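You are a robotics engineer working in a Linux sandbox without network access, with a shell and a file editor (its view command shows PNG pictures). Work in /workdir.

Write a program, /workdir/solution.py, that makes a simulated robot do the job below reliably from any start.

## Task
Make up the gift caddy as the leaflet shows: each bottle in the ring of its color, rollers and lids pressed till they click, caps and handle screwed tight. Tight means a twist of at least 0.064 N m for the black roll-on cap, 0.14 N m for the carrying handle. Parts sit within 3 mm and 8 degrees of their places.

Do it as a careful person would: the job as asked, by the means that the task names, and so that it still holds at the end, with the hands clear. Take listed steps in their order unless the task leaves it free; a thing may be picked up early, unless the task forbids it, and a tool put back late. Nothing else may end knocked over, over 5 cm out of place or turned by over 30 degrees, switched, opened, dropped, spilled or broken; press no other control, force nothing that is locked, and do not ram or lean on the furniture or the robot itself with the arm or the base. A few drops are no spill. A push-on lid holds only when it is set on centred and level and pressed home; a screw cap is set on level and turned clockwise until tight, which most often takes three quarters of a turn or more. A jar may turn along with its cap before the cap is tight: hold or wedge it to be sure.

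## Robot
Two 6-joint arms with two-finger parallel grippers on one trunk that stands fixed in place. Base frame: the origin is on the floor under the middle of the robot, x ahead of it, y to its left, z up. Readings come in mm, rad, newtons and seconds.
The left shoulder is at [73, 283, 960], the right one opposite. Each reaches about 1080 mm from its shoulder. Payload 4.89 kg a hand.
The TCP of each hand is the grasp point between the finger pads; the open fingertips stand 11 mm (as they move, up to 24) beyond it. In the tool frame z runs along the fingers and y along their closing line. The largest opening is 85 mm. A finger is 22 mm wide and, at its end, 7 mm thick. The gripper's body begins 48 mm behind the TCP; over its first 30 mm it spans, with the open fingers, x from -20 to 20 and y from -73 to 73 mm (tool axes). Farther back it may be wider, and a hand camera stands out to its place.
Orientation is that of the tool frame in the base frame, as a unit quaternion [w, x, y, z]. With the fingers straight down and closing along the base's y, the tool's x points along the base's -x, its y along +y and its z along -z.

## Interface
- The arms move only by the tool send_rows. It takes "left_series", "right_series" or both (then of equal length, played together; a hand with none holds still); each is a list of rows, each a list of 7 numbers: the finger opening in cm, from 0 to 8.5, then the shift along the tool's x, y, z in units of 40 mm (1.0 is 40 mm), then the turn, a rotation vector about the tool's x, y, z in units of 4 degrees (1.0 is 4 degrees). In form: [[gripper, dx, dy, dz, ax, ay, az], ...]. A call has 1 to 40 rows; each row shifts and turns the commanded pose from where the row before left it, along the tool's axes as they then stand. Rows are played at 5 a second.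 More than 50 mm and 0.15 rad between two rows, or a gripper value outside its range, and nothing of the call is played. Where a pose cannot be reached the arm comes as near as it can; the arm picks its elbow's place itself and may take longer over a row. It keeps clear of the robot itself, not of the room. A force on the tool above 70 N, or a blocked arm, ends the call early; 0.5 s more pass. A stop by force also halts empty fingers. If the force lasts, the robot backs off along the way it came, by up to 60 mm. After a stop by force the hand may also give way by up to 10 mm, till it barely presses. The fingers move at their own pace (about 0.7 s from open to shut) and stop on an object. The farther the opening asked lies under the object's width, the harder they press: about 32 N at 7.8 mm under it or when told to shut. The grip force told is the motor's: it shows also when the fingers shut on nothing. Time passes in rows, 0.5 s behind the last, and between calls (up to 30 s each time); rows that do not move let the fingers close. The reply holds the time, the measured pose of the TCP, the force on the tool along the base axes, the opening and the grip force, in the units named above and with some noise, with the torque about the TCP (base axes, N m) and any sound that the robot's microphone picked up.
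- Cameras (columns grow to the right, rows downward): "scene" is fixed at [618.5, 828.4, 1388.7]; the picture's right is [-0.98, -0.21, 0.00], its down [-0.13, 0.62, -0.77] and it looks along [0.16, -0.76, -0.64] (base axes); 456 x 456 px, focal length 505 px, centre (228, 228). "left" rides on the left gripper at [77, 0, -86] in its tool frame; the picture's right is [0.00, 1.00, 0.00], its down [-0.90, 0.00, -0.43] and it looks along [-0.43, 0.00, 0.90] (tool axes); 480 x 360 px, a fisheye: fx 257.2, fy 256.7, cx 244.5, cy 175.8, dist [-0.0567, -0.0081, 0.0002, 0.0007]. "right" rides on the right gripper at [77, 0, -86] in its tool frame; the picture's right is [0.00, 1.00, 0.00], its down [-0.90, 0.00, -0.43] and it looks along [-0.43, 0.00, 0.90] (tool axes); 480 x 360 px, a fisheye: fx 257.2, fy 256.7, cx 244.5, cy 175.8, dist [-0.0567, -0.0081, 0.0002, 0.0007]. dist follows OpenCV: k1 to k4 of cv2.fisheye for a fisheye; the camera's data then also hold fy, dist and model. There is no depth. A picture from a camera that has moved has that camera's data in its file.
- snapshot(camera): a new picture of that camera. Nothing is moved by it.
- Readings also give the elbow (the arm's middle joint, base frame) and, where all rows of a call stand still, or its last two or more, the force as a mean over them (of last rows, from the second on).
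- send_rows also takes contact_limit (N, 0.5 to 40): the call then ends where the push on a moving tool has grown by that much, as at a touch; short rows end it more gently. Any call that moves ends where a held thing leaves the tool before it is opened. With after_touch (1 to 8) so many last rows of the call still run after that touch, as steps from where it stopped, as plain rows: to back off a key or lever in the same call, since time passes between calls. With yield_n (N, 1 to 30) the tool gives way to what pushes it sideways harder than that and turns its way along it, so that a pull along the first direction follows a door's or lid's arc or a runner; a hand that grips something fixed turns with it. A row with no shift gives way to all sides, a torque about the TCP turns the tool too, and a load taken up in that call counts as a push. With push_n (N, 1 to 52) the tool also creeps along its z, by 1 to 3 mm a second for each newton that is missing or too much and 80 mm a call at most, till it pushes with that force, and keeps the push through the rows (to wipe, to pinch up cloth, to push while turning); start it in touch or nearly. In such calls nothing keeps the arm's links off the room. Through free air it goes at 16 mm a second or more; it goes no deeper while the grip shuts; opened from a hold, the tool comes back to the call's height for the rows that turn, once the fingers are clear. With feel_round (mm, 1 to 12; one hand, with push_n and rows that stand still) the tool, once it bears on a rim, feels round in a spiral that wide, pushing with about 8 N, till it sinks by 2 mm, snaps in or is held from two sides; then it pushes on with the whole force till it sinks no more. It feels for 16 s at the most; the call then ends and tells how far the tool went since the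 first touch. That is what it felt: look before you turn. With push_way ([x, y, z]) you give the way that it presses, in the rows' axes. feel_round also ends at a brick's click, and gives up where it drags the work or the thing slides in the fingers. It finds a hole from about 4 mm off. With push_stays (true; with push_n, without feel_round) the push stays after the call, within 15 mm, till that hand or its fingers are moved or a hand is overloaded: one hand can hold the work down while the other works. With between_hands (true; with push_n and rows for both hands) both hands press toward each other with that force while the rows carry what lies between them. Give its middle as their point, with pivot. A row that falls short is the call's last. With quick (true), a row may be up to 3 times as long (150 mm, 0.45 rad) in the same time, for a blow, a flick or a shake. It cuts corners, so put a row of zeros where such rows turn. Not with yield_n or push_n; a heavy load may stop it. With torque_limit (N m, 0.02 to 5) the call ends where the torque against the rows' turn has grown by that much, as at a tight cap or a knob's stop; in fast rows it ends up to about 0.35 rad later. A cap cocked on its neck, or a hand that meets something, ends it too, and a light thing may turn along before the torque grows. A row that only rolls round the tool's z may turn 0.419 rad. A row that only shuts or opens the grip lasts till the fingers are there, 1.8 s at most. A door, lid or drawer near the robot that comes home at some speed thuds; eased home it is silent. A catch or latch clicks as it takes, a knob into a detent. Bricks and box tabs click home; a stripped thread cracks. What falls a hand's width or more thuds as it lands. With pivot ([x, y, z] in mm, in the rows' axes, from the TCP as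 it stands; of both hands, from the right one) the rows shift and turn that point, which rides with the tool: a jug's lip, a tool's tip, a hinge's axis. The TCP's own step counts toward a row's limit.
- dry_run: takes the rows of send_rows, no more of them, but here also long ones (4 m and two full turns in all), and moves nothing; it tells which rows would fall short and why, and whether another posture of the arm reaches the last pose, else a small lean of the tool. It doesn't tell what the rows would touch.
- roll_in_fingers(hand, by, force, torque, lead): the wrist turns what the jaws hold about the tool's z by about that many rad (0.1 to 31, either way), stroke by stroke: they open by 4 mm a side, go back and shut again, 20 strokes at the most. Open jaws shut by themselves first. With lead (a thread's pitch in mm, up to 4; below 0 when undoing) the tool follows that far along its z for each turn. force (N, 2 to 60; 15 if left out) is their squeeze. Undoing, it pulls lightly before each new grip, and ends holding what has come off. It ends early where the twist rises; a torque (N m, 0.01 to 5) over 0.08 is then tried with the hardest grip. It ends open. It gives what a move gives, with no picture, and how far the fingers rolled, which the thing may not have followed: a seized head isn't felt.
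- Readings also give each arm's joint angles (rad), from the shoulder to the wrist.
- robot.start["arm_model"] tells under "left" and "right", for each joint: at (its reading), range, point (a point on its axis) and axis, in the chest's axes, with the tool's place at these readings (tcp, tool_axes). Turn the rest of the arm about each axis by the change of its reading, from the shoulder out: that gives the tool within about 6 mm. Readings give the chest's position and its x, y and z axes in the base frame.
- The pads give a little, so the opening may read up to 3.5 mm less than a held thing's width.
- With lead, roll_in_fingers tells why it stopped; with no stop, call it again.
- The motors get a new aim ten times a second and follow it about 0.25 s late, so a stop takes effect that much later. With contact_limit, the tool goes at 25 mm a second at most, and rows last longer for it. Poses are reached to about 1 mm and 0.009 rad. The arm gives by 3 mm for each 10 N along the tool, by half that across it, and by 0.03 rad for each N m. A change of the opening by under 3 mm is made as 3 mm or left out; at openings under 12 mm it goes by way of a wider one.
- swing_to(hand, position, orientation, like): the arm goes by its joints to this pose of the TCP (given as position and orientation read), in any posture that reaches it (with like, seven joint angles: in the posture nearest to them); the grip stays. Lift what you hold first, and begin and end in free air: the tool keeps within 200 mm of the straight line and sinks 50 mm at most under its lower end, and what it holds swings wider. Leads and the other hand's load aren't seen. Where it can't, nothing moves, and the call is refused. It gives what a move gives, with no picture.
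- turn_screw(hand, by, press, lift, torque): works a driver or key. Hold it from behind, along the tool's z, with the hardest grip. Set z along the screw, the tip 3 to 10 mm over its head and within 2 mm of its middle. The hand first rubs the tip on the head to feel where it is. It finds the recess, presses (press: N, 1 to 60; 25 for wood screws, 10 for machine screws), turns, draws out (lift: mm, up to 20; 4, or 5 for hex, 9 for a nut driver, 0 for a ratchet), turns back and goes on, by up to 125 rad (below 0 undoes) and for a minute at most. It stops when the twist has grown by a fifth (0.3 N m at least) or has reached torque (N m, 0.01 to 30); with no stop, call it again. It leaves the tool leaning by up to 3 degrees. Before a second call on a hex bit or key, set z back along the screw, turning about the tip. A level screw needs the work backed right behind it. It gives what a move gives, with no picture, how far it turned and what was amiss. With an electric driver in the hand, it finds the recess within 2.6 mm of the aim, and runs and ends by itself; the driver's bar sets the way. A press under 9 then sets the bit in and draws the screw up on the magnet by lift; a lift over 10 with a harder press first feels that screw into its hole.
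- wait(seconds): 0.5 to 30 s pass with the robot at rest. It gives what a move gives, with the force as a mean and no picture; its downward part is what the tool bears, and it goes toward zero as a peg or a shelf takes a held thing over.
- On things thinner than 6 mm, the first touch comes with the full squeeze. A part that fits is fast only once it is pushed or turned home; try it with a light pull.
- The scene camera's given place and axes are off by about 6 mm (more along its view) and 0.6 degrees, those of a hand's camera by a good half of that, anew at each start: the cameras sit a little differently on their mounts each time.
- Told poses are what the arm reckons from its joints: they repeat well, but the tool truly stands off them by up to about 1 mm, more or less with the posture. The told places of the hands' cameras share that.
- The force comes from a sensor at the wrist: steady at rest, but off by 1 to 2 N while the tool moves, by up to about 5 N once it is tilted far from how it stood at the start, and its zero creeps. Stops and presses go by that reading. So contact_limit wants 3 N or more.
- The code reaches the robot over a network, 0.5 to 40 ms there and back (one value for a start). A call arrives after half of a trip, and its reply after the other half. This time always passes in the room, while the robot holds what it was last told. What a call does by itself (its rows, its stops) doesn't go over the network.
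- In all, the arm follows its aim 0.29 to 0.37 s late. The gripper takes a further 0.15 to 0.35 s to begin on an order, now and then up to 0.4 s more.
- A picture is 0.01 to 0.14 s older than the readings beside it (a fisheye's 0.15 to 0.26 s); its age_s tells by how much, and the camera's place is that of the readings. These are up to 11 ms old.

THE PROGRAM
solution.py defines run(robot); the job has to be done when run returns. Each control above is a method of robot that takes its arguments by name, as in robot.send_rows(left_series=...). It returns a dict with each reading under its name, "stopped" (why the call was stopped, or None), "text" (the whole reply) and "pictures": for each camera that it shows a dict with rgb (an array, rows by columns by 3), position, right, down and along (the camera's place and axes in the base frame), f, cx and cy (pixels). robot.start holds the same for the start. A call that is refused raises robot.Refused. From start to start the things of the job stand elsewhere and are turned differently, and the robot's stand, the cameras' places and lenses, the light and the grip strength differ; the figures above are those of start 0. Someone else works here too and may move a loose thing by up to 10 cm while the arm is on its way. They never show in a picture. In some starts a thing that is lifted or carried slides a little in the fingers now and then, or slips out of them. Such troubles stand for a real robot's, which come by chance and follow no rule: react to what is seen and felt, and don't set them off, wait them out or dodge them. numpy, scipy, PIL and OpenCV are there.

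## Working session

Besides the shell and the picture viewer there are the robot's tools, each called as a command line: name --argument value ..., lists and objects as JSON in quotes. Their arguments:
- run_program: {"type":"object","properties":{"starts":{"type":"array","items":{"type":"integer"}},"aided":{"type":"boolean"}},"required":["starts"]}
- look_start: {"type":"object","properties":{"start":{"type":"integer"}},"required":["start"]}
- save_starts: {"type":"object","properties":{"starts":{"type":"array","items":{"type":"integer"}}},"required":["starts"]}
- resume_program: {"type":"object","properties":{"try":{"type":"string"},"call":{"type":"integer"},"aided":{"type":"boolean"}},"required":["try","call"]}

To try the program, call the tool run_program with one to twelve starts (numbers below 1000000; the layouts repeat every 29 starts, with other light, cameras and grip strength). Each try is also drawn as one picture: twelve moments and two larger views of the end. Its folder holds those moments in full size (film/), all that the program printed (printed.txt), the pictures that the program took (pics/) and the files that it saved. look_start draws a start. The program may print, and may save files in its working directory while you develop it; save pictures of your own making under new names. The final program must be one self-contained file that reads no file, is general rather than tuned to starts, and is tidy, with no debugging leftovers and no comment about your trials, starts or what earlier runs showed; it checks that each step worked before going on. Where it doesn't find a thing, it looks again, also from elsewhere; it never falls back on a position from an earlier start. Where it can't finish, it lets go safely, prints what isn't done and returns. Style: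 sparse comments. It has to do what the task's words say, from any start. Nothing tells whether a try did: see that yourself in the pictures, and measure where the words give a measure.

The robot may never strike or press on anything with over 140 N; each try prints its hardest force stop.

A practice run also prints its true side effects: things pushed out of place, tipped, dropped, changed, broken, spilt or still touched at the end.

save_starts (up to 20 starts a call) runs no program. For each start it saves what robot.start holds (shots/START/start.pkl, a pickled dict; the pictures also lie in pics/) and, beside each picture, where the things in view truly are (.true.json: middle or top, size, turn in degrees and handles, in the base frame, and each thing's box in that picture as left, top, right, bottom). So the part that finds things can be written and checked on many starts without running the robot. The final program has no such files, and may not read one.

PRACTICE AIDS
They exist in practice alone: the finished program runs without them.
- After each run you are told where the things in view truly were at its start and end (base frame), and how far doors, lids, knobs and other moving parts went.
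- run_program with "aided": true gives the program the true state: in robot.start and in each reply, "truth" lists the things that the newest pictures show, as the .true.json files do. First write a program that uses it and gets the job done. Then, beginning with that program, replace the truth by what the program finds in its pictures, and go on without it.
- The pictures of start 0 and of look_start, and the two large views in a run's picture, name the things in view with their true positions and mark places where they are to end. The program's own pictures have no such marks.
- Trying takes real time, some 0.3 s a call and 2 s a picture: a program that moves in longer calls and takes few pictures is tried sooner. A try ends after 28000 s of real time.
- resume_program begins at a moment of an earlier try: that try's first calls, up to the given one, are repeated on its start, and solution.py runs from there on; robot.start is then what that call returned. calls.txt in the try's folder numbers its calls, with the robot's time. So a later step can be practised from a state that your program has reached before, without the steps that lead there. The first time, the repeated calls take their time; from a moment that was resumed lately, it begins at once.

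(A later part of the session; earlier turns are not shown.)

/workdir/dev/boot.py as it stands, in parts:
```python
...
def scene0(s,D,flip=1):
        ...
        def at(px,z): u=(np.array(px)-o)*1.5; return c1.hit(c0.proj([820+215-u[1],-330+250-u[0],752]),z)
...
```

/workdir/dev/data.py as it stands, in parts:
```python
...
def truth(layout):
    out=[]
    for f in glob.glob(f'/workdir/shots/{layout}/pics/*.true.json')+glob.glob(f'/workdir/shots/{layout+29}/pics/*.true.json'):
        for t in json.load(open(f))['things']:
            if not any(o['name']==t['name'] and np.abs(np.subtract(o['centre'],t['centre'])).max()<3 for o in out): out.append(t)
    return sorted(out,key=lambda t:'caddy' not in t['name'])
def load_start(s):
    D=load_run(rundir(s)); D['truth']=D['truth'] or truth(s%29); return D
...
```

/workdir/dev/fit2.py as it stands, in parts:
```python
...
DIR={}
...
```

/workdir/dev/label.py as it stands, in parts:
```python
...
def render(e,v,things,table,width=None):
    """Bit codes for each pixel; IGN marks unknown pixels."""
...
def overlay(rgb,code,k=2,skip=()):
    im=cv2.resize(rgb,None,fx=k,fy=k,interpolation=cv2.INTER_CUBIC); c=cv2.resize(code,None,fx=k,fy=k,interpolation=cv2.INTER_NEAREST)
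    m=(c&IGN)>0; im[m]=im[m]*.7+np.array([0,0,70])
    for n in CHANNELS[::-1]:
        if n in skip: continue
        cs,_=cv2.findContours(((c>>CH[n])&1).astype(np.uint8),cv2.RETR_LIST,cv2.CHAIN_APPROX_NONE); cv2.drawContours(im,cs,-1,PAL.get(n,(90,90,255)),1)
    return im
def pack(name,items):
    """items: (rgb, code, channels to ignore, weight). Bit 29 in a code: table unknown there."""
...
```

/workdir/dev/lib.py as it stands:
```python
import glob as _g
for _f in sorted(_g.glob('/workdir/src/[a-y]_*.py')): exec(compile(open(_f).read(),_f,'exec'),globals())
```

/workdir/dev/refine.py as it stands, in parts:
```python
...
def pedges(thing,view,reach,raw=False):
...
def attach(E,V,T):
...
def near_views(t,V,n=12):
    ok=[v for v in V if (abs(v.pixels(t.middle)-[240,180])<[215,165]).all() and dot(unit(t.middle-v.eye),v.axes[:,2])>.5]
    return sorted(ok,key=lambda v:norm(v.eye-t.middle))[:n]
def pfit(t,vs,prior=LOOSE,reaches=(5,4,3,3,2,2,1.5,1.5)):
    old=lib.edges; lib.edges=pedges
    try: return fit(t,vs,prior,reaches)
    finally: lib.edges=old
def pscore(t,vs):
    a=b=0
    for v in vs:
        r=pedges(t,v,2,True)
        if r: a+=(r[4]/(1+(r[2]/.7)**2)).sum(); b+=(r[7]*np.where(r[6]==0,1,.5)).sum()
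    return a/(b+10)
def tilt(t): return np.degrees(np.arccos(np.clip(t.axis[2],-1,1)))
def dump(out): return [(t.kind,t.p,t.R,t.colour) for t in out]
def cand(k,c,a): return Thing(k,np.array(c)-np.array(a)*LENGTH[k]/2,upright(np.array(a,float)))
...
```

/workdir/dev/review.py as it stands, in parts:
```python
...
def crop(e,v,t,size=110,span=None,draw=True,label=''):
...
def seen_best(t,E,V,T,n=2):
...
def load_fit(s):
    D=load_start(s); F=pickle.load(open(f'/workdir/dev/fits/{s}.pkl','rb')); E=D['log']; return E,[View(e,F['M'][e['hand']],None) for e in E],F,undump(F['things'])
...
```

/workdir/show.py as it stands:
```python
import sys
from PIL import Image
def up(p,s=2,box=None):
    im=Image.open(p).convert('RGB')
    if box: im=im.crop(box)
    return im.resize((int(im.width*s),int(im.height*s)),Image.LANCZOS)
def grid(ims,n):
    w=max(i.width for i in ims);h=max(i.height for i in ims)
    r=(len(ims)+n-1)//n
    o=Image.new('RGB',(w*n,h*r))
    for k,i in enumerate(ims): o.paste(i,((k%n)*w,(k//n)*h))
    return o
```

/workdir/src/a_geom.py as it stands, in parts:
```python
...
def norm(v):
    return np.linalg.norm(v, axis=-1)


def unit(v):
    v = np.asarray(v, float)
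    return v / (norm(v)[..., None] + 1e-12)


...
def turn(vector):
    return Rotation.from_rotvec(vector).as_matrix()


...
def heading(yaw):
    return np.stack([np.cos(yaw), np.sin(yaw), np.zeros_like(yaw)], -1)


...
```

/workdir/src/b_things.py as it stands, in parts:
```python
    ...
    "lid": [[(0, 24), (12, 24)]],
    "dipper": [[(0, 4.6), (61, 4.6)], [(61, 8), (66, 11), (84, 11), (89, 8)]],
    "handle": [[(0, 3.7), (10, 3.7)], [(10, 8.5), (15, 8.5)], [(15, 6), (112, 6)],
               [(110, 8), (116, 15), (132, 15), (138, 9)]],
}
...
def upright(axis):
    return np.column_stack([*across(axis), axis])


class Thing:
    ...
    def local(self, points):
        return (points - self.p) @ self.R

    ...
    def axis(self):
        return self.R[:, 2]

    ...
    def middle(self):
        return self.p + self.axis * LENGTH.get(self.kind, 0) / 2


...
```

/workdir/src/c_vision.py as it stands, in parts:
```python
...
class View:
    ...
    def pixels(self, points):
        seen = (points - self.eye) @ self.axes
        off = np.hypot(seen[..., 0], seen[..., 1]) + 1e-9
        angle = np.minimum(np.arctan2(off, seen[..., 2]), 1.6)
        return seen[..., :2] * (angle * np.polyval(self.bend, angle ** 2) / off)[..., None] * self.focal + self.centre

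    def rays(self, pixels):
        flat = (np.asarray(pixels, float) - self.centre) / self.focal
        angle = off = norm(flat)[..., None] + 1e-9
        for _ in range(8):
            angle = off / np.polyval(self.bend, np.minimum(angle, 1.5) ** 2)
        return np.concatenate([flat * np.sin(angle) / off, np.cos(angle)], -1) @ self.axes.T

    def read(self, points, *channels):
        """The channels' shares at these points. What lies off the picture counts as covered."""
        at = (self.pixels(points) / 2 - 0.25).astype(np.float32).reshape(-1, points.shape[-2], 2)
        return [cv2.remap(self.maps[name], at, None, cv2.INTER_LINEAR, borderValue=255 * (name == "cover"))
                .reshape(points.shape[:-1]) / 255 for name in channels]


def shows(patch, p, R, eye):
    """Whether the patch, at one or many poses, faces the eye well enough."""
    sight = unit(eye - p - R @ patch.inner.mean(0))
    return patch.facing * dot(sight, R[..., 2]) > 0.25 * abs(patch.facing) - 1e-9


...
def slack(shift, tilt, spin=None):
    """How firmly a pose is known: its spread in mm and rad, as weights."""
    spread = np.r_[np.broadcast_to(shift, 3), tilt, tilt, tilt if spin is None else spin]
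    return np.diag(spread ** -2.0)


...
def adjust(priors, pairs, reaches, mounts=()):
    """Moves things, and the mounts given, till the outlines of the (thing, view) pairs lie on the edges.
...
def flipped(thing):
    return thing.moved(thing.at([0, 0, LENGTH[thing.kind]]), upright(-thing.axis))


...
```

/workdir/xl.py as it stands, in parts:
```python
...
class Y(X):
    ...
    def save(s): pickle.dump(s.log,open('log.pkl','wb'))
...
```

View /workdir/v/a.png

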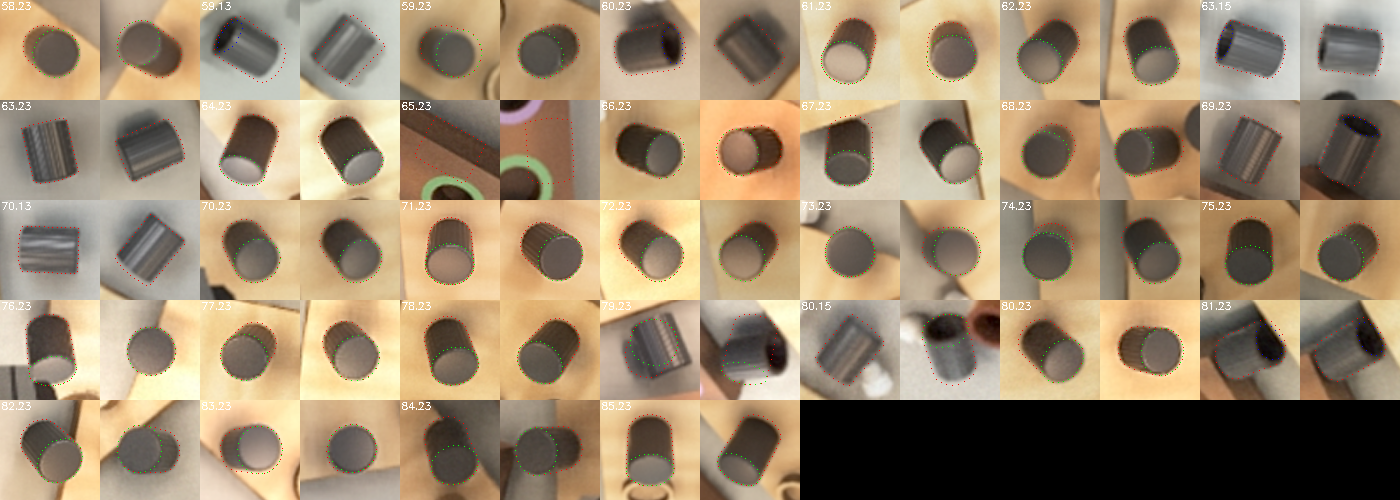

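```bash
cd /workdir/dev; cat > bundle.py <<'E'
from refine import *
def bundle(s,E,V,F,T,truth,reaches=(5,4,3,2,2,1.5,1.5)):
    pri={}; pairs=[]
    for t,src in zip(T,F['src']):
        if t.kind=='caddy': t.p[:]=[*truth[0]['centre'][:2],740]; pri[t]=slack((.1,.1,.01),1e-5,.003); pairs+=[(t,v) for v in near_views(t,V,10)]
        elif src>0 and t.kind!='dipper':
            c=np.array(truth[src]['centre'],float)+[0,0,.5*(t.kind in('cap','pot') and truth[src]['tilt']==0)]; t.p+=c-t.middle
            pri[t]=slack((.08,.08,.02 if truth[src]['tilt']==0 else .08),1e-4 if truth[src]['tilt']==0 else .02); pairs+=[(t,v) for v in near_views(t,V,10)]
    old=lib.edges; lib.edges=pedges; adjust(pri,pairs,reaches,list(F['M'].values())); lib.edges=old
if __name__=='__main__':
  for s in map(int,sys.argv[1:]):
    E,V,F,T=load_fit(s); attach(E,V,T); m0={h:F['M'][h].copy() for h in HANDS}
    bundle(s,E,V,F,T,load_start(s)['truth']); print(s,*[np.round((F['M'][h]-m0[h])*[1,1,1,200,200,200],1) for h in HANDS],flush=True)
    F['things']=dump(T); pickle.dump(F,open(f'fits/{s}.pkl','wb'))
E
export OPENBLAS_NUM_THREADS=1; time ((python bundle.py $(seq 58 2 85) > f0.log 2>&1 &) ; python bundle.py $(seq 59 2 85) > f1.log 2>&1); sleep 5; cat f0.log f1.log
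cat > meanview.py <<'E'
from review import *
K=7; acc={k:[] for k in PARTS}
for s in range(58,86):
    E,V,F,T=load_fit(s)
    for t in T:
        if t.kind not in PARTS: continue
        for e,v in seen_best(t,E,V,T,12):
            ray=unit(t.middle-v.eye); c=abs(ray@t.axis); d=norm(t.middle-v.eye)
            acc[t.kind].append((c*300+d*.5,e['file'],v,t))
ims=[]
for k in PARTS:
    L,R=LENGTH[k],RADIUS[k]; a=np.arange(-6,L+6,1/K); b=np.arange(-R-5,R+5,1/K); S=[]
    for sc,f,v,t in sorted(acc[k],key=lambda x:x[0])[:25 if k!='dipper' else 8]:
        side=unit(np.cross(t.axis,t.middle-v.eye)); P=t.p+a[None,:,None]*t.axis+b[:,None,None]*side
        S.append(cv2.remap(np.array(Image.open(f).convert('RGB')),v.pixels(P).astype(np.float32),None,cv2.INTER_CUBIC))
    im=np.ascontiguousarray(np.mean(S,0).astype(np.uint8))
    for sec in PROFILES[k]:
        for sg in(-1,1): cv2.polylines(im,[np.array([[(h+6)*K,(R+5+sg*r)*K] for h,r in [(sec[0][0],0)]+sec+[(sec[-1][0],0)]]).round().astype(np.int32)],False,(255,0,0),1)
    for h in range(0,int(L)+1,5): cv2.line(im,((h+6)*K,0),((h+6)*K,10 if h%10==0 else 5),(255,255,255))
    ims.append(im)
W=np.zeros((1000,1400,3),np.uint8)
for im,(x,y) in zip(ims,[(0,0),(620,0),(880,0),(0,270),(340,270),(520,270),(0,690)]): W[y:y+im.shape[0],x:x+im.shape[1]]=im
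Image.fromarray(W).save('/workdir/v/a.png')
E
python meanview.py
```

```text
58 [ 0.4  0.3 -0.6  0.3 -0.2  0.1] [-0.1  0.9  0.   0.9 -0.   0.2]
60 [0.1 2.2 1.  2.1 0.1 0. ] [-0.1 -0.4  0.2 -0.2  0.2 -0.3]
62 [ 0.8  1.  -0.4  0.6 -0.4 -0.2] [-0.1 -0.4 -0.5 -0.5  0.1  0.1]
64 [-0.8  0.8  0.4  0.6  0.4  0.4] [ 1.8 -1.8 -1.5 -1.8 -1.3 -0.4]
66 [-0.   2.8  2.   2.3 -0.2  0.9] [ 0.1 -0.6  0.1 -0.2 -0.2  0.4]
68 [-0.2  1.2 -1.6  0.1  0.1  0.4] [-0.2  1.  -1.7 -0.1  0.1  0.1]
70 [ 0.5  0.3  0.6  0.3 -0.7  0.4] [ 0.5 -0.5  0.2 -0.2 -0.5  0.1]
72 [-0.7  1.2  0.2  1.   0.6 -0.3] [-0.   0.9  0.1  0.6 -0.  -0.1]
74 [ 0.6  0.7  0.2  0.2 -0.5  0.1] [ 0.2  0.4  0.2 -0.1  0.  -0.2]
76 [-0.2  1.3 -0.3  1.  -0.   0.1] [ 0.8  0.7  0.1  0.4 -0.8 -0.1]
78 [-1.   0.3  0.   0.1  0.5  0.4] [-2.  -0.4  0.1 -0.7  1.2  0.4]
80 [ 0.6 -1.  -1.1 -1.1 -0.4 -0.3] [ 0.2  0.9 -0.4  0.5 -0.1 -0.1]
82 [ 0.3  0.1  0.5  0.3 -0.2 -0.1] [ 0.3 -0.6  0.2 -0.3 -0.3 -0.1]
84 [ 0.6  1.1 -0.5  0.6 -0.4 -0.2] [-0.4 -0.  -0.5 -0.4  0.2  0.2]
59 [ 2.4  1.8 -5.5 -0.4 -0.5 -1.2] [ 0.4 -0.   0.2  0.1 -0.3  0.1]
61 [-0.4 -0.1 -0.7 -0.2  0.2 -0. ] [ 2.   0.4 -0.7  0.2 -1.4 -0.4]
63 [-0.5  0.3 -0.6  0.1  0.6 -0. ] [-0.5  0.3 -0.   0.2  0.4  0.2]
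65 [-0.3 -0.6  0.1 -0.3  0.3 -0.1] [-0.4 -0.8  0.3 -0.4  0.3 -0.1]
67 [ 0.6 -0.3 -1.2 -0.7 -0.5  0.4] [ 0.  -0.3 -0.5 -0.6  0.  -0. ]
69 [-0.9 -0.4 -1.  -0.2  0.7 -0.2] [-0.3  0.7  0.2  0.6  0.4 -0.3]
71 [-0.5  0.8 -0.1  0.5  0.3  0. ] [-0.9  0.1 -0.4 -0.1  0.5 -0.1]
73 [-1.4 -3.1 -0.8 -2.5  1.   0.5] [-0.6 -0.3  0.1 -0.2  0.2  0.1]
75 [ 0.6 -0.7 -0.4 -0.6 -0.5  0.5] [-0.3  0.9  0.1  0.7  0.2  0.3]
77 [-0.3  0.   0.   0.1  0.2  0. ] [ 2.9  0.3  0.4  0.6 -1.5 -1.5]
79 [ 0.   0.1 -0.7  0.1  0.1 -0.1] [-0.2  0.1  0.2  0.2  0.1 -0. ]
81 [-0.1 -1.1  0.  -1.   0.5 -0.5] [ 0.1 -2.2  0.1 -1.4  0.1  0.4]
83 [-0.3  0.1  0.7  0.1  0.1 -0. ] [-0.5 -0.8  0.  -0.6  0.2  0.2]
85 [-1.3 -0.1 -1.7 -0.7  1.3  0.4] [-0.7  0.  -0.1  0.   0.4  0. ]
real	0m36.410s
user	0m35.988s
sys	0m0.177s
```

View /workdir/v/a.png

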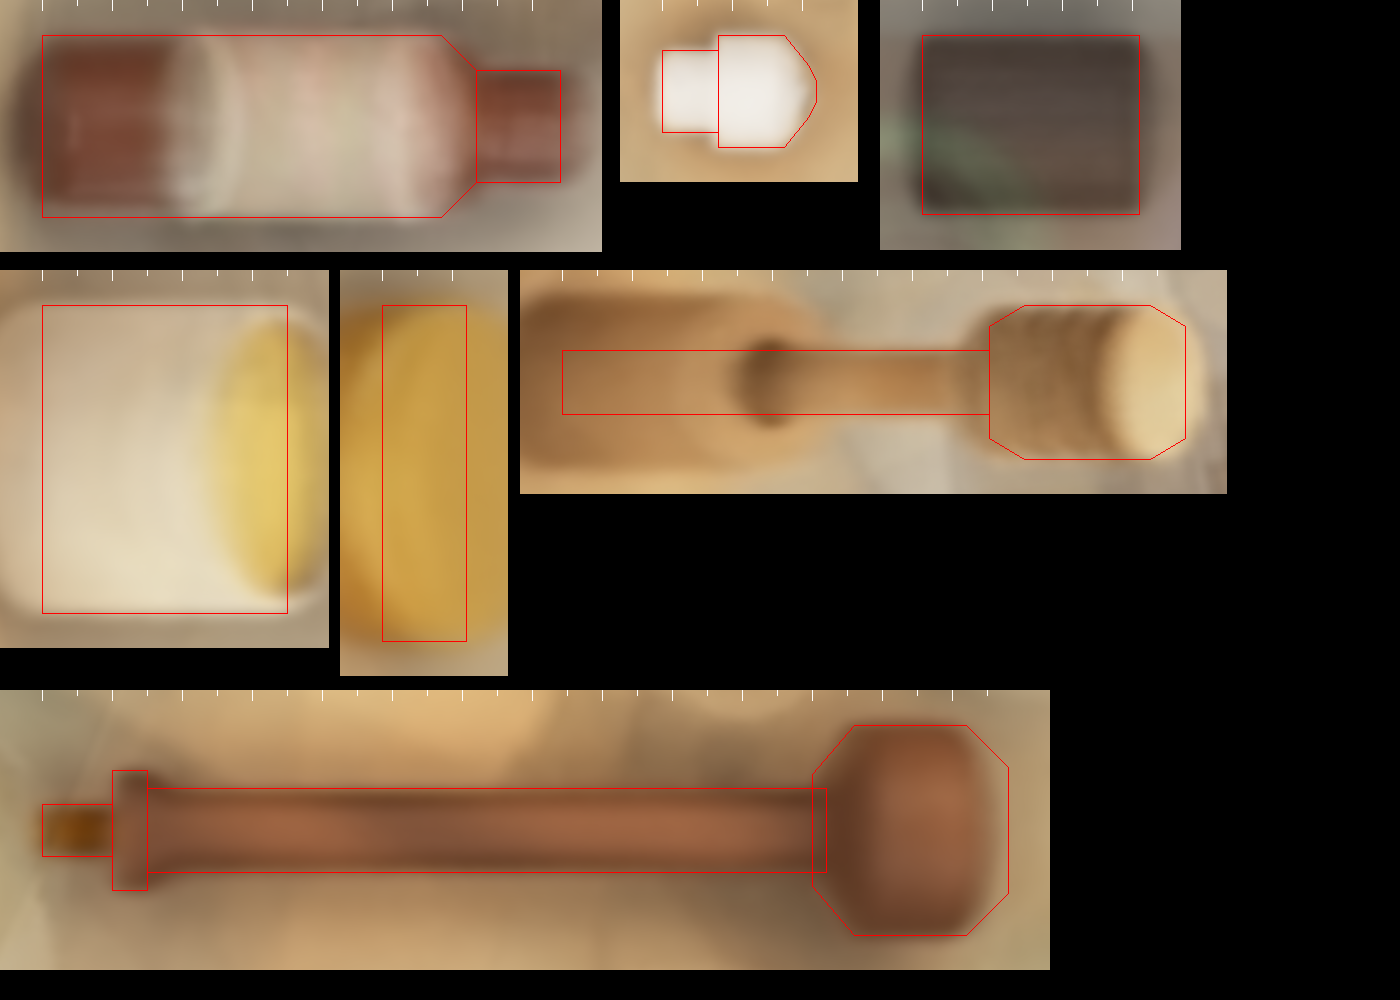

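```bash
cd /workdir/dev; cat > closest.py <<'E'
from review import *
acc={k:[] for k in PARTS}
for s in range(58,86):
    E,V,F,T=load_fit(s)
    for t in T:
        if t.kind not in sys.argv[1:]: continue
        for e,v in seen_best(t,E,V,T,3):
            c=abs(unit(t.middle-v.eye)@t.axis); acc[t.kind].append((c*150+norm(t.middle-v.eye),e['file'],v,t))
ims=[]
for k in sys.argv[1:]:
    for sc,f,v,t in sorted(acc[k],key=lambda x:x[0])[:4]:
        ims.append(Image.fromarray(crop(dict(rgb=np.array(Image.open(f).convert('RGB'))),v,t,340,span=LENGTH[k]*.55+5)))
grid(ims,4).save('/workdir/v/a.png')
E
python closest.py dipper handle
```

```text
(no output)
```

View /workdir/v/a.png

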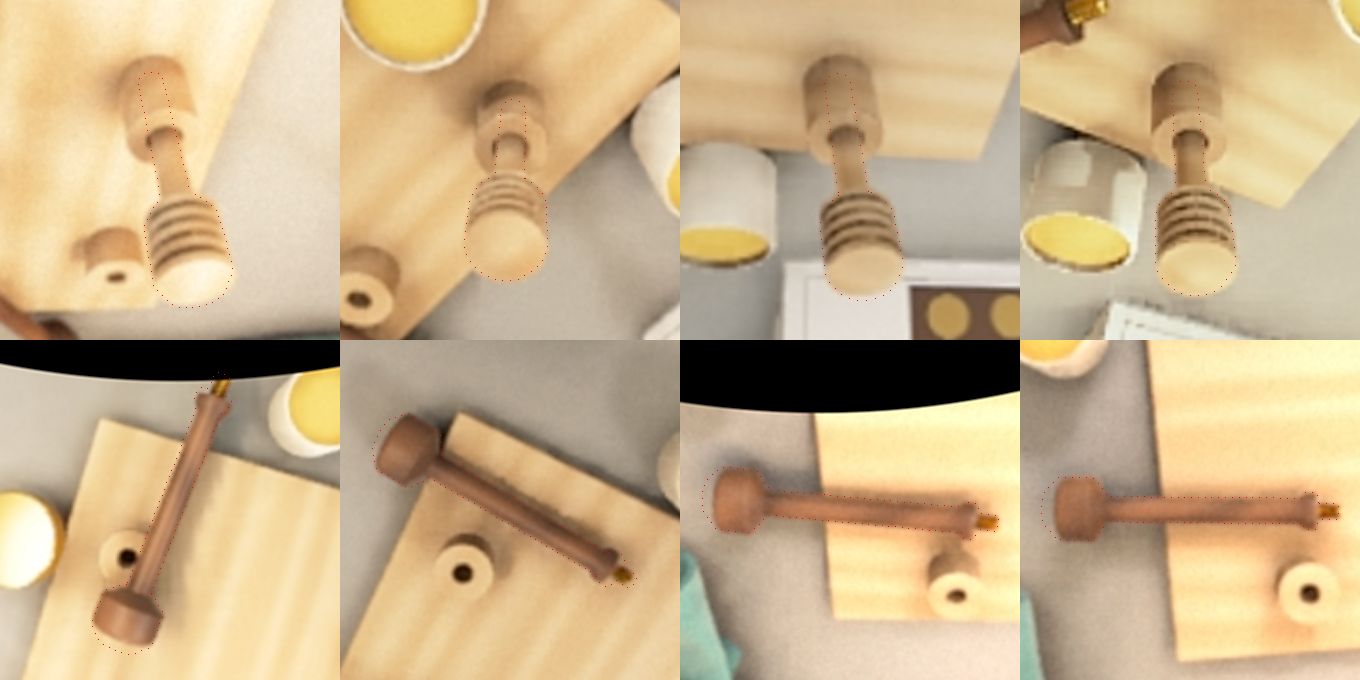

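```bash
cd /workdir/dev; python - <<'E'
import re
f='/workdir/src/b_things.py'; s=open(f).read()
s=s.replace('''[[(0, 4.6), (61, 4.6)], [(61, 8), (66, 11), (84, 11), (89, 8)]],''','''[[(0, 4.6), (62, 4.6)], [(62, 6), (63.5, 11), (84.5, 11), (89, 3)]],''')
s=s.replace('''[[(0, 3.7), (10, 3.7)], [(10, 8.5), (15, 8.5)], [(15, 6), (112, 6)],
               [(110, 8), (116, 15), (132, 15), (138, 9)]],''','''[[(0, 3.9), (10, 3.9)], [(10, 8.5), (14, 8.5), (17, 6)], [(17, 6), (112, 6)],
               [(112, 7), (118, 15), (131, 15), (135, 10)]],''')
open(f,'w').write(s)
E
export OPENBLAS_NUM_THREADS=1;  ((python refine.py $(seq 58 2 85) > f0.log 2>&1 &) ; python refine.py $(seq 59 2 85) > f1.log 2>&1); sleep 5; cat f0.log f1.log | sed 's/ s0\.[0-9]*//g; s/lid[0-9]*//g'; python review.py "t.kind=='roller'" 74 2 9
```

```text
58 dipper11 z794.6 t0;  z744.8 t0;  z751.3 t15;  z754.5 t0; handle22 z756.2 t93; cap23 z765.7 t0
60 dipper11 z794.5 t0; roller14 z748.0 t90;  z755.7 t0;  z745.8 t0;  z755.8 t0; handle22 z757.3 t80; cap23 z752.2 t91
62 dipper11 z794.5 t0;  z756.5 t0;  z756.0 t0;  z755.7 t0; handle22 z776.1 t90; cap23 z763.8 t0
64  z756.1 t0;  z745.9 t0;  z755.7 t0; handle22 z756.5 t92; cap23 z764.8 t0
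66  z745.5 t0;  z750.3 t11;  z750.8 t13; handle22 z757.9 t80; cap23 z765.1 t0
68  z754.9 t0;  z755.1 t0;  z755.1 t0; handle22 z756.5 t94; cap23 z763.8 t0
70  z755.1 t0;  z752.8 t18;  z745.4 t0; handle22 z758.2 t81; cap23 z764.9 t0
72  z754.9 t0;  z755.2 t0;  z755.0 t0; handle22 z774.9 t90; cap23 z763.9 t0
74 dipper11 z794.4 t0;  z745.4 t0;  z745.2 t0;  z745.0 t0; handle22 z755.2 t93; cap23 z763.5 t0
76  z753.6 t0;  z754.6 t0;  z754.7 t0; handle22 z756.7 t80; cap23 z764.5 t0
78  z744.5 t0;  z755.8 t0;  z751.8 t14; handle22 z757.2 t93; cap23 z763.6 t0
80  z744.6 t0;  z754.8 t0;  z754.9 t0; handle22 z758.4 t82; cap23 z763.9 t0
82 dipper11 z794.5 t0;  z755.1 t0;  z755.4 t0;  z745.3 t0; handle22 z760.2 t83; cap23 z754.0 t0
84  z754.5 t0;  z755.7 t0;  z754.8 t0; handle22 z756.2 t93; cap23 z764.1 t0
59  z751.8 t14;  z750.6 t12;  z746.5 t0; handle22 z807.4 t159; cap23 z763.7 t0
61 dipper11 z794.5 t0;  z755.5 t0;  z755.0 t0;  z755.1 t0; handle22 z757.0 t91; cap23 z764.4 t0
63  z755.2 t0;  z755.0 t0;  z755.8 t0; handle22 z756.3 t79; cap23 z752.1 t91
65  z744.9 t0;  z755.5 t0;  z745.7 t0; handle22 z755.3 t90; cap23 z752.9 t91
67  z755.3 t0;  z745.5 t0;  z755.5 t0; handle22 z824.4 t0; cap23 z754.1 t0
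69  z755.0 t0;  z754.6 t0;  z744.8 t0; handle22 z756.5 t91; cap23 z752.6 t93
71 dipper11 z794.5 t0;  z755.6 t0;  z745.3 t0;  z755.6 t0; handle22 z756.7 t92; cap23 z764.3 t0
73  z745.4 t0;  z755.1 t0;  z754.8 t0; handle22 z760.4 t83; cap23 z763.9 t0
75  z755.1 t0;  z755.3 t0;  z751.5 t14; handle22 z762.4 t86; cap23 z764.1 t0
77  z755.0 t0;  z755.1 t0;  z755.7 t0; handle22 z760.4 t83; cap23 z764.2 t0
79  z745.3 t0;  z754.7 t0;  z755.3 t0; handle22 z751.7 t86; cap23 z754.1 t7
81 dipper11 z794.5 t0;  z744.8 t0;  z749.5 t11;  z755.6 t0; handle22 z776.0 t90; cap23 z752.8 t88
83  z746.0 t0;  z745.6 t0;  z751.1 t14; handle22 z752.6 t85; cap23 z763.7 t0
85  z755.0 t0;  z745.4 t0;  z755.3 t0; handle22 z825.1 t0; cap23 z763.7 t0
112
```

View /workdir/v/a.png

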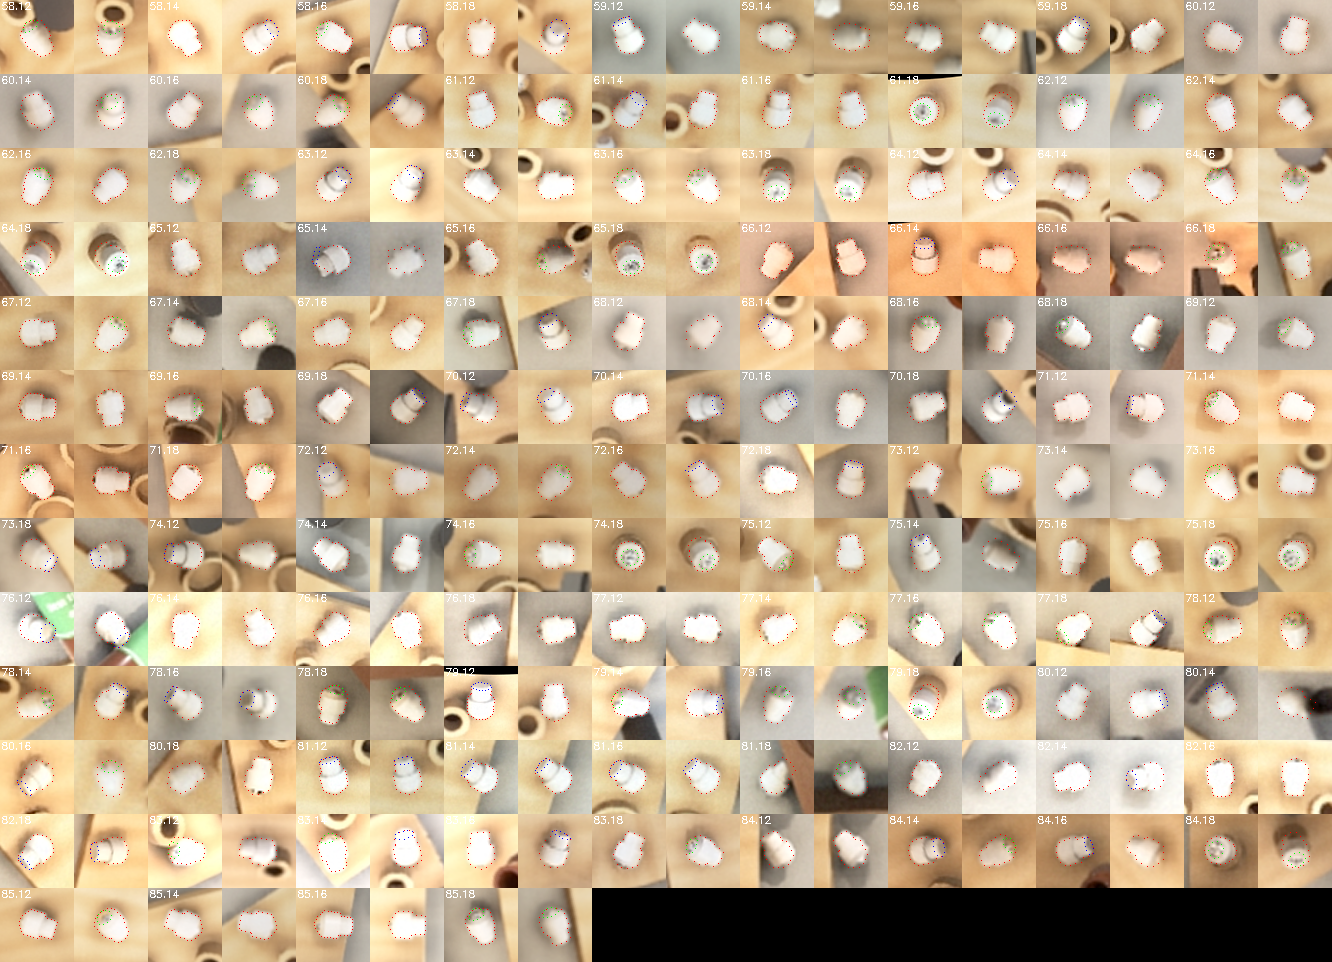

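```bash
cd /workdir/dev; cat > resid.py <<'E'
from refine import *
from fit2 import DIR
from collections import defaultdict
acc=defaultdict(list); sg=[]
for s in range(58,86):
    E,V,F,T=load_fit(s); attach(E,V,T); tr=load_start(s)['truth']
    for i,(t,src) in enumerate(zip(T,F['src'])):
        if (s,src) in DIR:
            y=rad(tr[src]['yaw']); a=np.array([np.sin(y),-np.cos(y),0]); up=-np.cross(a,-UP); an=np.degrees(np.arctan2(t.axis@up,t.axis@a))
            if abs((an-DIR[s,src]+180)%360-180)>40: print('roller',s,i,round(an),DIR[s,src])
        if t.kind not in PARTS+('caddy',): continue
        if t.kind=='lid' and tilt(t)<1: t.p[2]=750 if t.p[2]>745 else 740
        for v in near_views(t,V,5):
            r=pedges(t,v,2,True)
            if r is None: continue
            h=t.local(r[0])[:,2]; na=r[1]@t.axis
            for k,hh,n,m,w in zip(r[6],h,na,r[2]*r[3],r[4]):
                if w>.3:
                    near=[x for sec in PROFILES.get(t.kind,[[(0,0),(24.8,0)]]) for x,_ in sec if abs(x-hh)<.05]
                    acc[t.kind,k,near[0] if near else 'side'].append(m)
for k in sorted(acc,key=str): 
    if len(acc[k])>60: print(k[0],SHAPES[k[0]][k[1]].channel,k[2],len(acc[k]),np.round(np.percentile(acc[k],[25,50,75]),2))
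E
OPENBLAS_NUM_THREADS=1 python resid.py; python review.py "(t.kind in('bottle','pot') and t.axis[2]<.99) or t.kind=='handle'" 100 2 7
```

```text
roller 59 14 -159 0
roller 60 14 -13 180
roller 65 14 131 90
roller 84 14 84 135
bottle bottle side 11062 [-0.92 -0.16  0.34]
bottle bottle 0 3458 [-1.47 -0.75  0.01]
bottle bottle 57 2419 [-0.7  -0.18  0.28]
bottle bottle 74 2656 [-0.97 -0.24  0.39]
bottle face 74 4208 [-1.37 -0.62  0.43]
caddy caddy side 128 [-0.5  -0.2   0.16]
caddy caddy 0 929 [-1.21 -0.81 -0.38]
caddy caddy 24.8 7193 [-0.31 -0.03  0.27]
caddy face 24.8 6669 [-0.31 -0.03  0.26]
caddy colour 24.8 19371 [0.   0.26 0.53]
caddy hollow 24.8 32535 [-0.6  -0.3  -0.02]
cap cap side 5540 [-0.73 -0.39 -0.06]
cap cap 0 5282 [-0.99 -0.59 -0.21]
cap cap 31 6366 [-1.04 -0.58 -0.2 ]
cap face 31 10753 [-0.89 -0.39  0.08]
cap hollow 0 143 [-0.45  0.28  0.89]
dipper dipper side 1798 [-0.61 -0.05  0.56]
dipper dipper 0 137 [-1.39  0.13  1.43]
dipper dipper 63.5 763 [-0.97 -0.52 -0.02]
dipper dipper 84.5 500 [0.1  0.52 0.95]
handle handle side 6957 [-0.39 -0.07  0.27]
handle handle 0 263 [-1.7  -0.87 -0.02]
handle handle 10 314 [-1.59 -0.83 -0.13]
handle handle 118 400 [0.19 0.55 1.07]
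handle handle 131 430 [-0.11  0.27  0.65]
handle handle 135 429 [-1.32 -0.79 -0.16]
handle handle 14 140 [-0.16  0.22  0.72]
lid lid side 982 [-0.9  -0.1   0.47]
lid lid 0 6236 [-0.63  0.08  0.53]
lid lid 12 8054 [-0.57 -0.1   0.33]
lid face 12 12709 [-0.31  0.24  0.77]
pot pot side 3289 [-0.18  0.13  0.46]
pot pot 0 4996 [-0.8  -0.33  0.12]
pot pot 35 7670 [-1.56 -0.28  0.14]
pot hollow 35 11743 [-0.57 -0.2   0.33]
roller roller side 5434 [-0.54 -0.05  0.37]
roller roller 0 1873 [-0.78 -0.26  0.21]
roller roller 17.5 1106 [-0.7  -0.21  0.22]
roller roller 21 256 [-0.99 -0.57 -0.14]
roller roller 22 214 [-1.62 -1.11 -0.49]
roller roller 8 1130 [-0.55  0.07  0.54]
66
```

View /workdir/v/a.png

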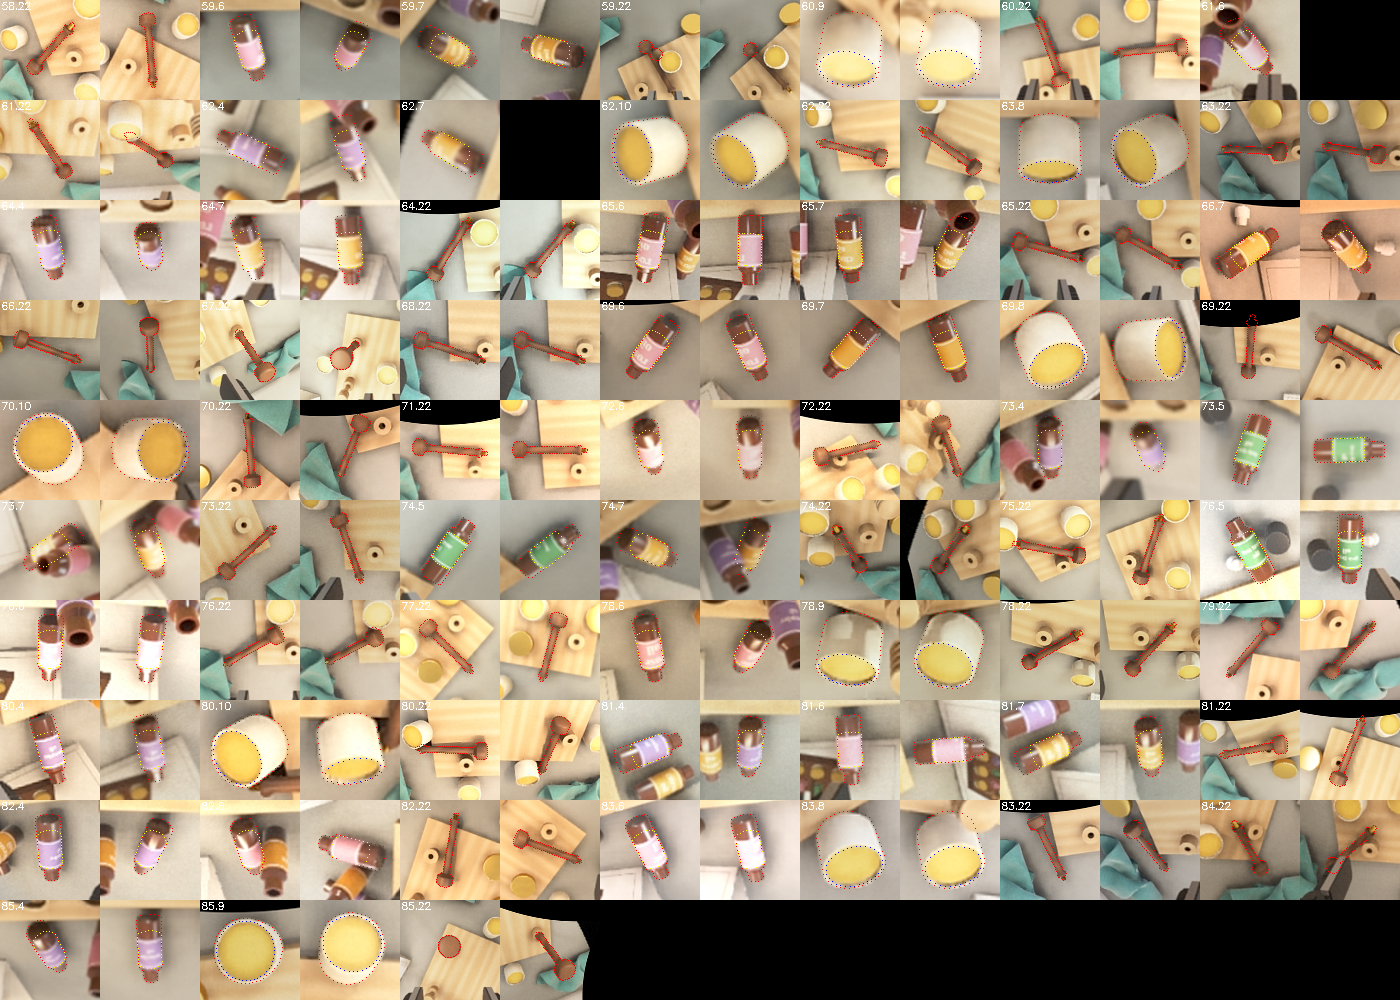

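```bash
cd /workdir/dev; cat > fix1.py <<'E'
from refine import *
ims=[]
for s,kind in((65,'cap'),(59,'handle'),(77,'handle')):
    E,V,F,T=load_fit(s); c=np.array([800,180 if kind=='cap' else -330,750.])
    e,v=min(zip(E,V),key=lambda ev:norm(ev[1].pixels(c)-[240,120])+abs(norm(ev[1].eye-c)-330))
    ims.append(Image.fromarray(overlay(e['rgb'],render(e,v,T,F['table']),k=1))); print(s,E.index(e) if 0 else e['file'])
W=np.array(grid(ims,3)); ims=[]
for s,i in((59,14),(60,14),(65,14),(84,14),(79,23)):
    E,V,F,T=load_fit(s); ims.append(Image.fromarray(np.hstack([crop(e,v,T[i],120,label=f'{s}') for e,v in seen_best(T[i],E,V,T,6)])))
Image.fromarray(np.vstack([W,np.array(grid(ims,2))])).save('/workdir/v/a.png')
E
python fix1.py
```

```text
65 /workdir/runs/016_start65/pics/033_left.png
59 /workdir/runs/015_start59/pics/034_right.png
77 /workdir/runs/017_start77/pics/041_right.png
```

View /workdir/v/a.png

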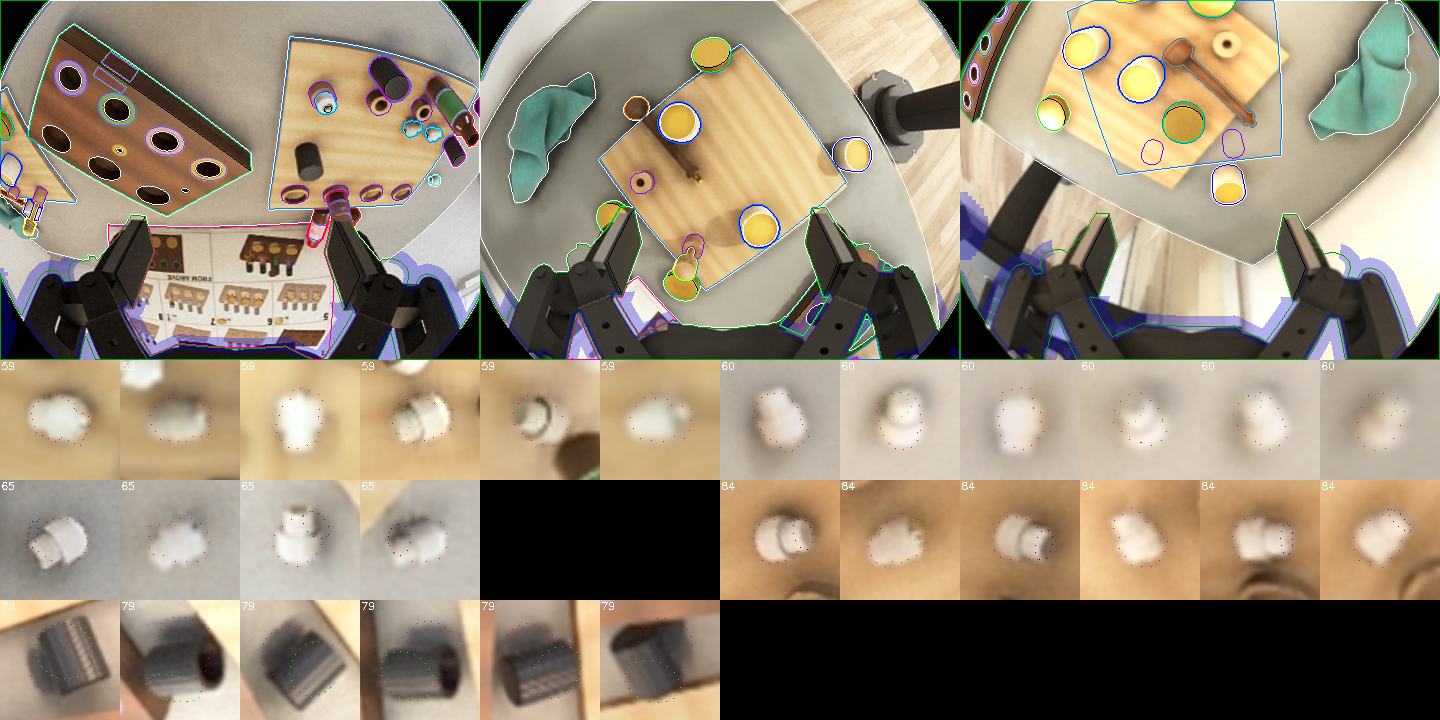

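```bash
cd /workdir/dev; cat > fix2.py <<'E'
from refine import *
from boot import scene0
def hit(v,px,z): r=v.rays(np.array(px,float)); return v.eye+r*(z-v.eye[2])/r[2]
for s in range(58,86):
    E,V,F,T=load_fit(s); attach(E,V,[t for t in T if t.kind in PARTS][:15]+T[:1]); byf=lambda n:[v for e,v in zip(E,V) if n in e['file']][0]
    if s==65:
        c=hit(byf('033_left'),(308,161),765.5); T[23]=cand('cap',c,UP); pfit(T[23],near_views(T[23],V),slack(5,1e-4))
    if s==59:
        v=byf('034_right'); a=hit(v,(156,108),755); b=hit(v,(218,179),756); ax=unit(a-b); T[22]=Thing('handle',a-ax*124,upright(ax)); pfit(T[22],near_views(T[22],V),slack(3,.05))
    if s==77: T[2]=scene0(s,load_start(s))[0][1]
    if s in(59,60): T[14]=flipped(T[14]); pfit(T[14],near_views(T[14],V),slack(.1,.05))
    if s==65:
        t=T[14]; vs=near_views(t,V); T[14]=max((pfit(cand('roller',t.middle,turn(UP*a)@t.axis),vs,slack(.1,.02)) for a in(-.8,.8)),key=lambda u:pscore(u,vs))
    if s==79:
        t=T[23]; vs=near_views(t,V); T[23]=max((pfit(cand('cap',[*t.middle[:2],752.8],heading(np.float64(h))),vs,slack((8,8,.05),1e-3,.1),(7,6,5,4,3,2,2,1.5)) for h in np.arange(12)*np.pi/6),key=lambda u:pscore(u,vs))
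    for t,src in zip(T,F['src']):
        if src<0 and t.kind in('lid','cap','handle') and tilt(t)<1:
            t.p[2]=760 if t.kind=='handle' else 750 if t.p[2]>745 else 740; pfit(t,near_views(t,V),slack((3,3,.02),1e-4),(3,2,2))
        if src<0 and t.kind=='cap' and tilt(t)>80:
            vs=near_views(t,V); 
            def dark(u): return np.mean([cv2.remap(v.img,v.pixels(u.at(SHAPES['cap'][2].inner)).astype(np.float32)[None],None,1).mean() for v in vs if shows(SHAPES['cap'][2],u.p,u.R,v.eye)] or [.6])
            print(s,'cap dark',dark(t),dark(flipped(t)))
            if dark(flipped(t))<dark(t): u=flipped(t); t.p,t.R=u.p,u.R
        if 'board' in t.kind:
            p0=t.p.copy(); keep=SHAPES[t.kind]; pfit(t,near_views(t,V),slack((2,2,.01),1e-5,.02),(3,2,2,1.5))
            if norm(t.p-p0)>1.5: print(s,t.kind,t.p-p0)
    F['things']=dump(T); pickle.dump(F,open(f'fits/{s}.pkl','wb'))
E
export OPENBLAS_NUM_THREADS=1; cp -r fits fits_b; python fix2.py;  python review.py "(t.kind=='cap' and t.axis[2]<.97) or (s,i) in((65,23),(59,22),(59,14),(60,14),(65,14))" 110 4 3
```

```text
59 pot board [5.94537097e-02 1.64912758e+00 2.20691653e-04]
60 cap dark 0.651188 0.62817734
63 cap dark 0.52937657 0.57655704
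69 cap dark 0.7445755 0.40031788
79 cap dark 0.63163126 0.49222207
81 cap dark 0.55374086 0.9667657
14
```

View /workdir/v/a.png

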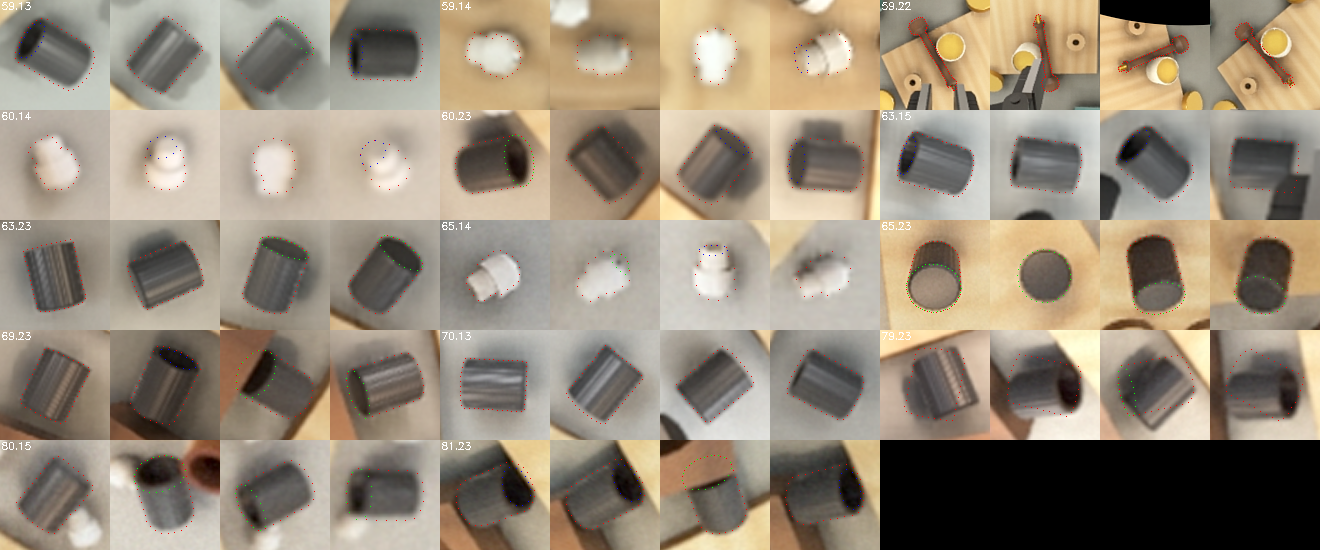

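```bash
cd /workdir/dev; cat > fix3.py <<'E'
from refine import *
for s,i in((60,23),(80,15),(79,23)):
    E,V,F,T=load_fit(s); attach(E,V,T[:23]); t=T[i]
    if s!=79: T[i]=flipped(t)
    else:
        bv=seen_best(t,E,V,T,6); rays=[]
        for (e,v),px in zip(bv[:4],[(63,52),(66,55),(67,55),(62,59)]):
            span=31*.62+9; z=unit(t.middle-v.eye); x=unit(np.cross(v.axes[:,1],z)); y=np.cross(z,x); P=t.middle+((px[0]-55)*x+(px[1]-55)*y)*2*span/110; r=P-v.eye; rays.append(v.eye+r*(752.8-v.eye[2])/r[2])
        c=np.mean(rays,0); print(np.round(rays)); vs=near_views(t,V)
        C=[pfit(cand('cap',c,turn(UP*a)@t.axis),vs,slack((1,1,.05),1e-3,.05),(2,2,1.5,1.5)) for a in np.arange(-.8,.9,.2)]; print([round(pscore(u,vs),2) for u in C]); T[i]=max(C,key=lambda u:pscore(u,vs))
    F['things']=dump(T); pickle.dump(F,open(f'fits/{s}.pkl','wb'))
E
export OPENBLAS_NUM_THREADS=1; python fix3.py; python review.py "(s,i) in((79,23),(60,23),(80,15))" 110 6 2
cat > mk1.py <<'E'
from review import *
for s in range(58+int(sys.argv[1]),86,2):
    E,V,F,T=load_fit(s); pack(f'/workdir/ds/a/{s}',[(e['rgb'],render(e,v,T,F['table']),(),1) for e,v in zip(E,V)])
E
```

```text
[[863.  87. 753.]
 [859.  93. 753.]
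 [863.  92. 753.]
 [861.  91. 753.]]
[np.float64(0.21), np.float64(0.22), np.float64(0.23), np.float64(0.23), np.float64(0.21), np.float64(0.23), np.float64(0.25), np.float64(0.31), np.float64(0.26)]
3
```

View /workdir/v/a.png

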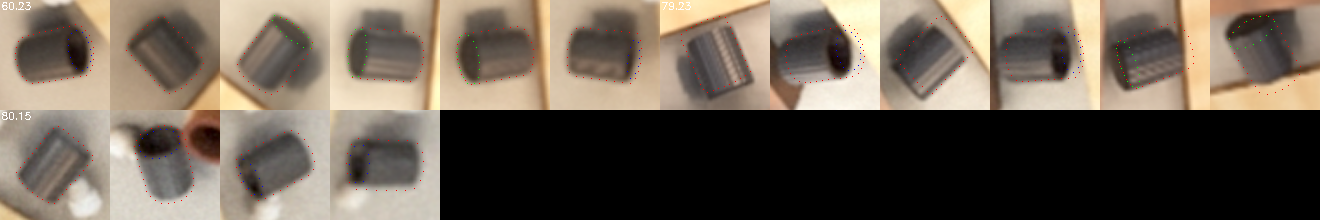

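```bash
cd /workdir/dev; export OPENBLAS_NUM_THREADS=1; python - <<'E'
from refine import *
E,V,F,T=load_fit(79); attach(E,V,T[:23]); t=T[23]; t.p+=t.axis*3.5; vs=near_views(t,V); pfit(t,vs,slack((3,3,.05),1e-3,.05),(3,3,2,2,1.5,1.5)); print(pscore(t,vs),t.middle); F['things']=dump(T); pickle.dump(F,open('fits/79.pkl','wb'))
E
(python mk1.py 0 &) ; python mk1.py 1; sleep 10; ls /workdir/ds/a | wc -l; du -sh /workdir/ds; df -h /workdir | tail -1
nohup nice -n 10 python train.py /workdir/dev/net2.pkl 5400 0.006 /workdir/dev/net1.pkl /workdir/ds/a > t2.log 2>&1 &
```

```text
0.45081361219255045 [863.33508969  85.98074275 752.81363722]
56
484M	/workdir/ds
/dev/vda        252G  2.4G   79G   3% /
```

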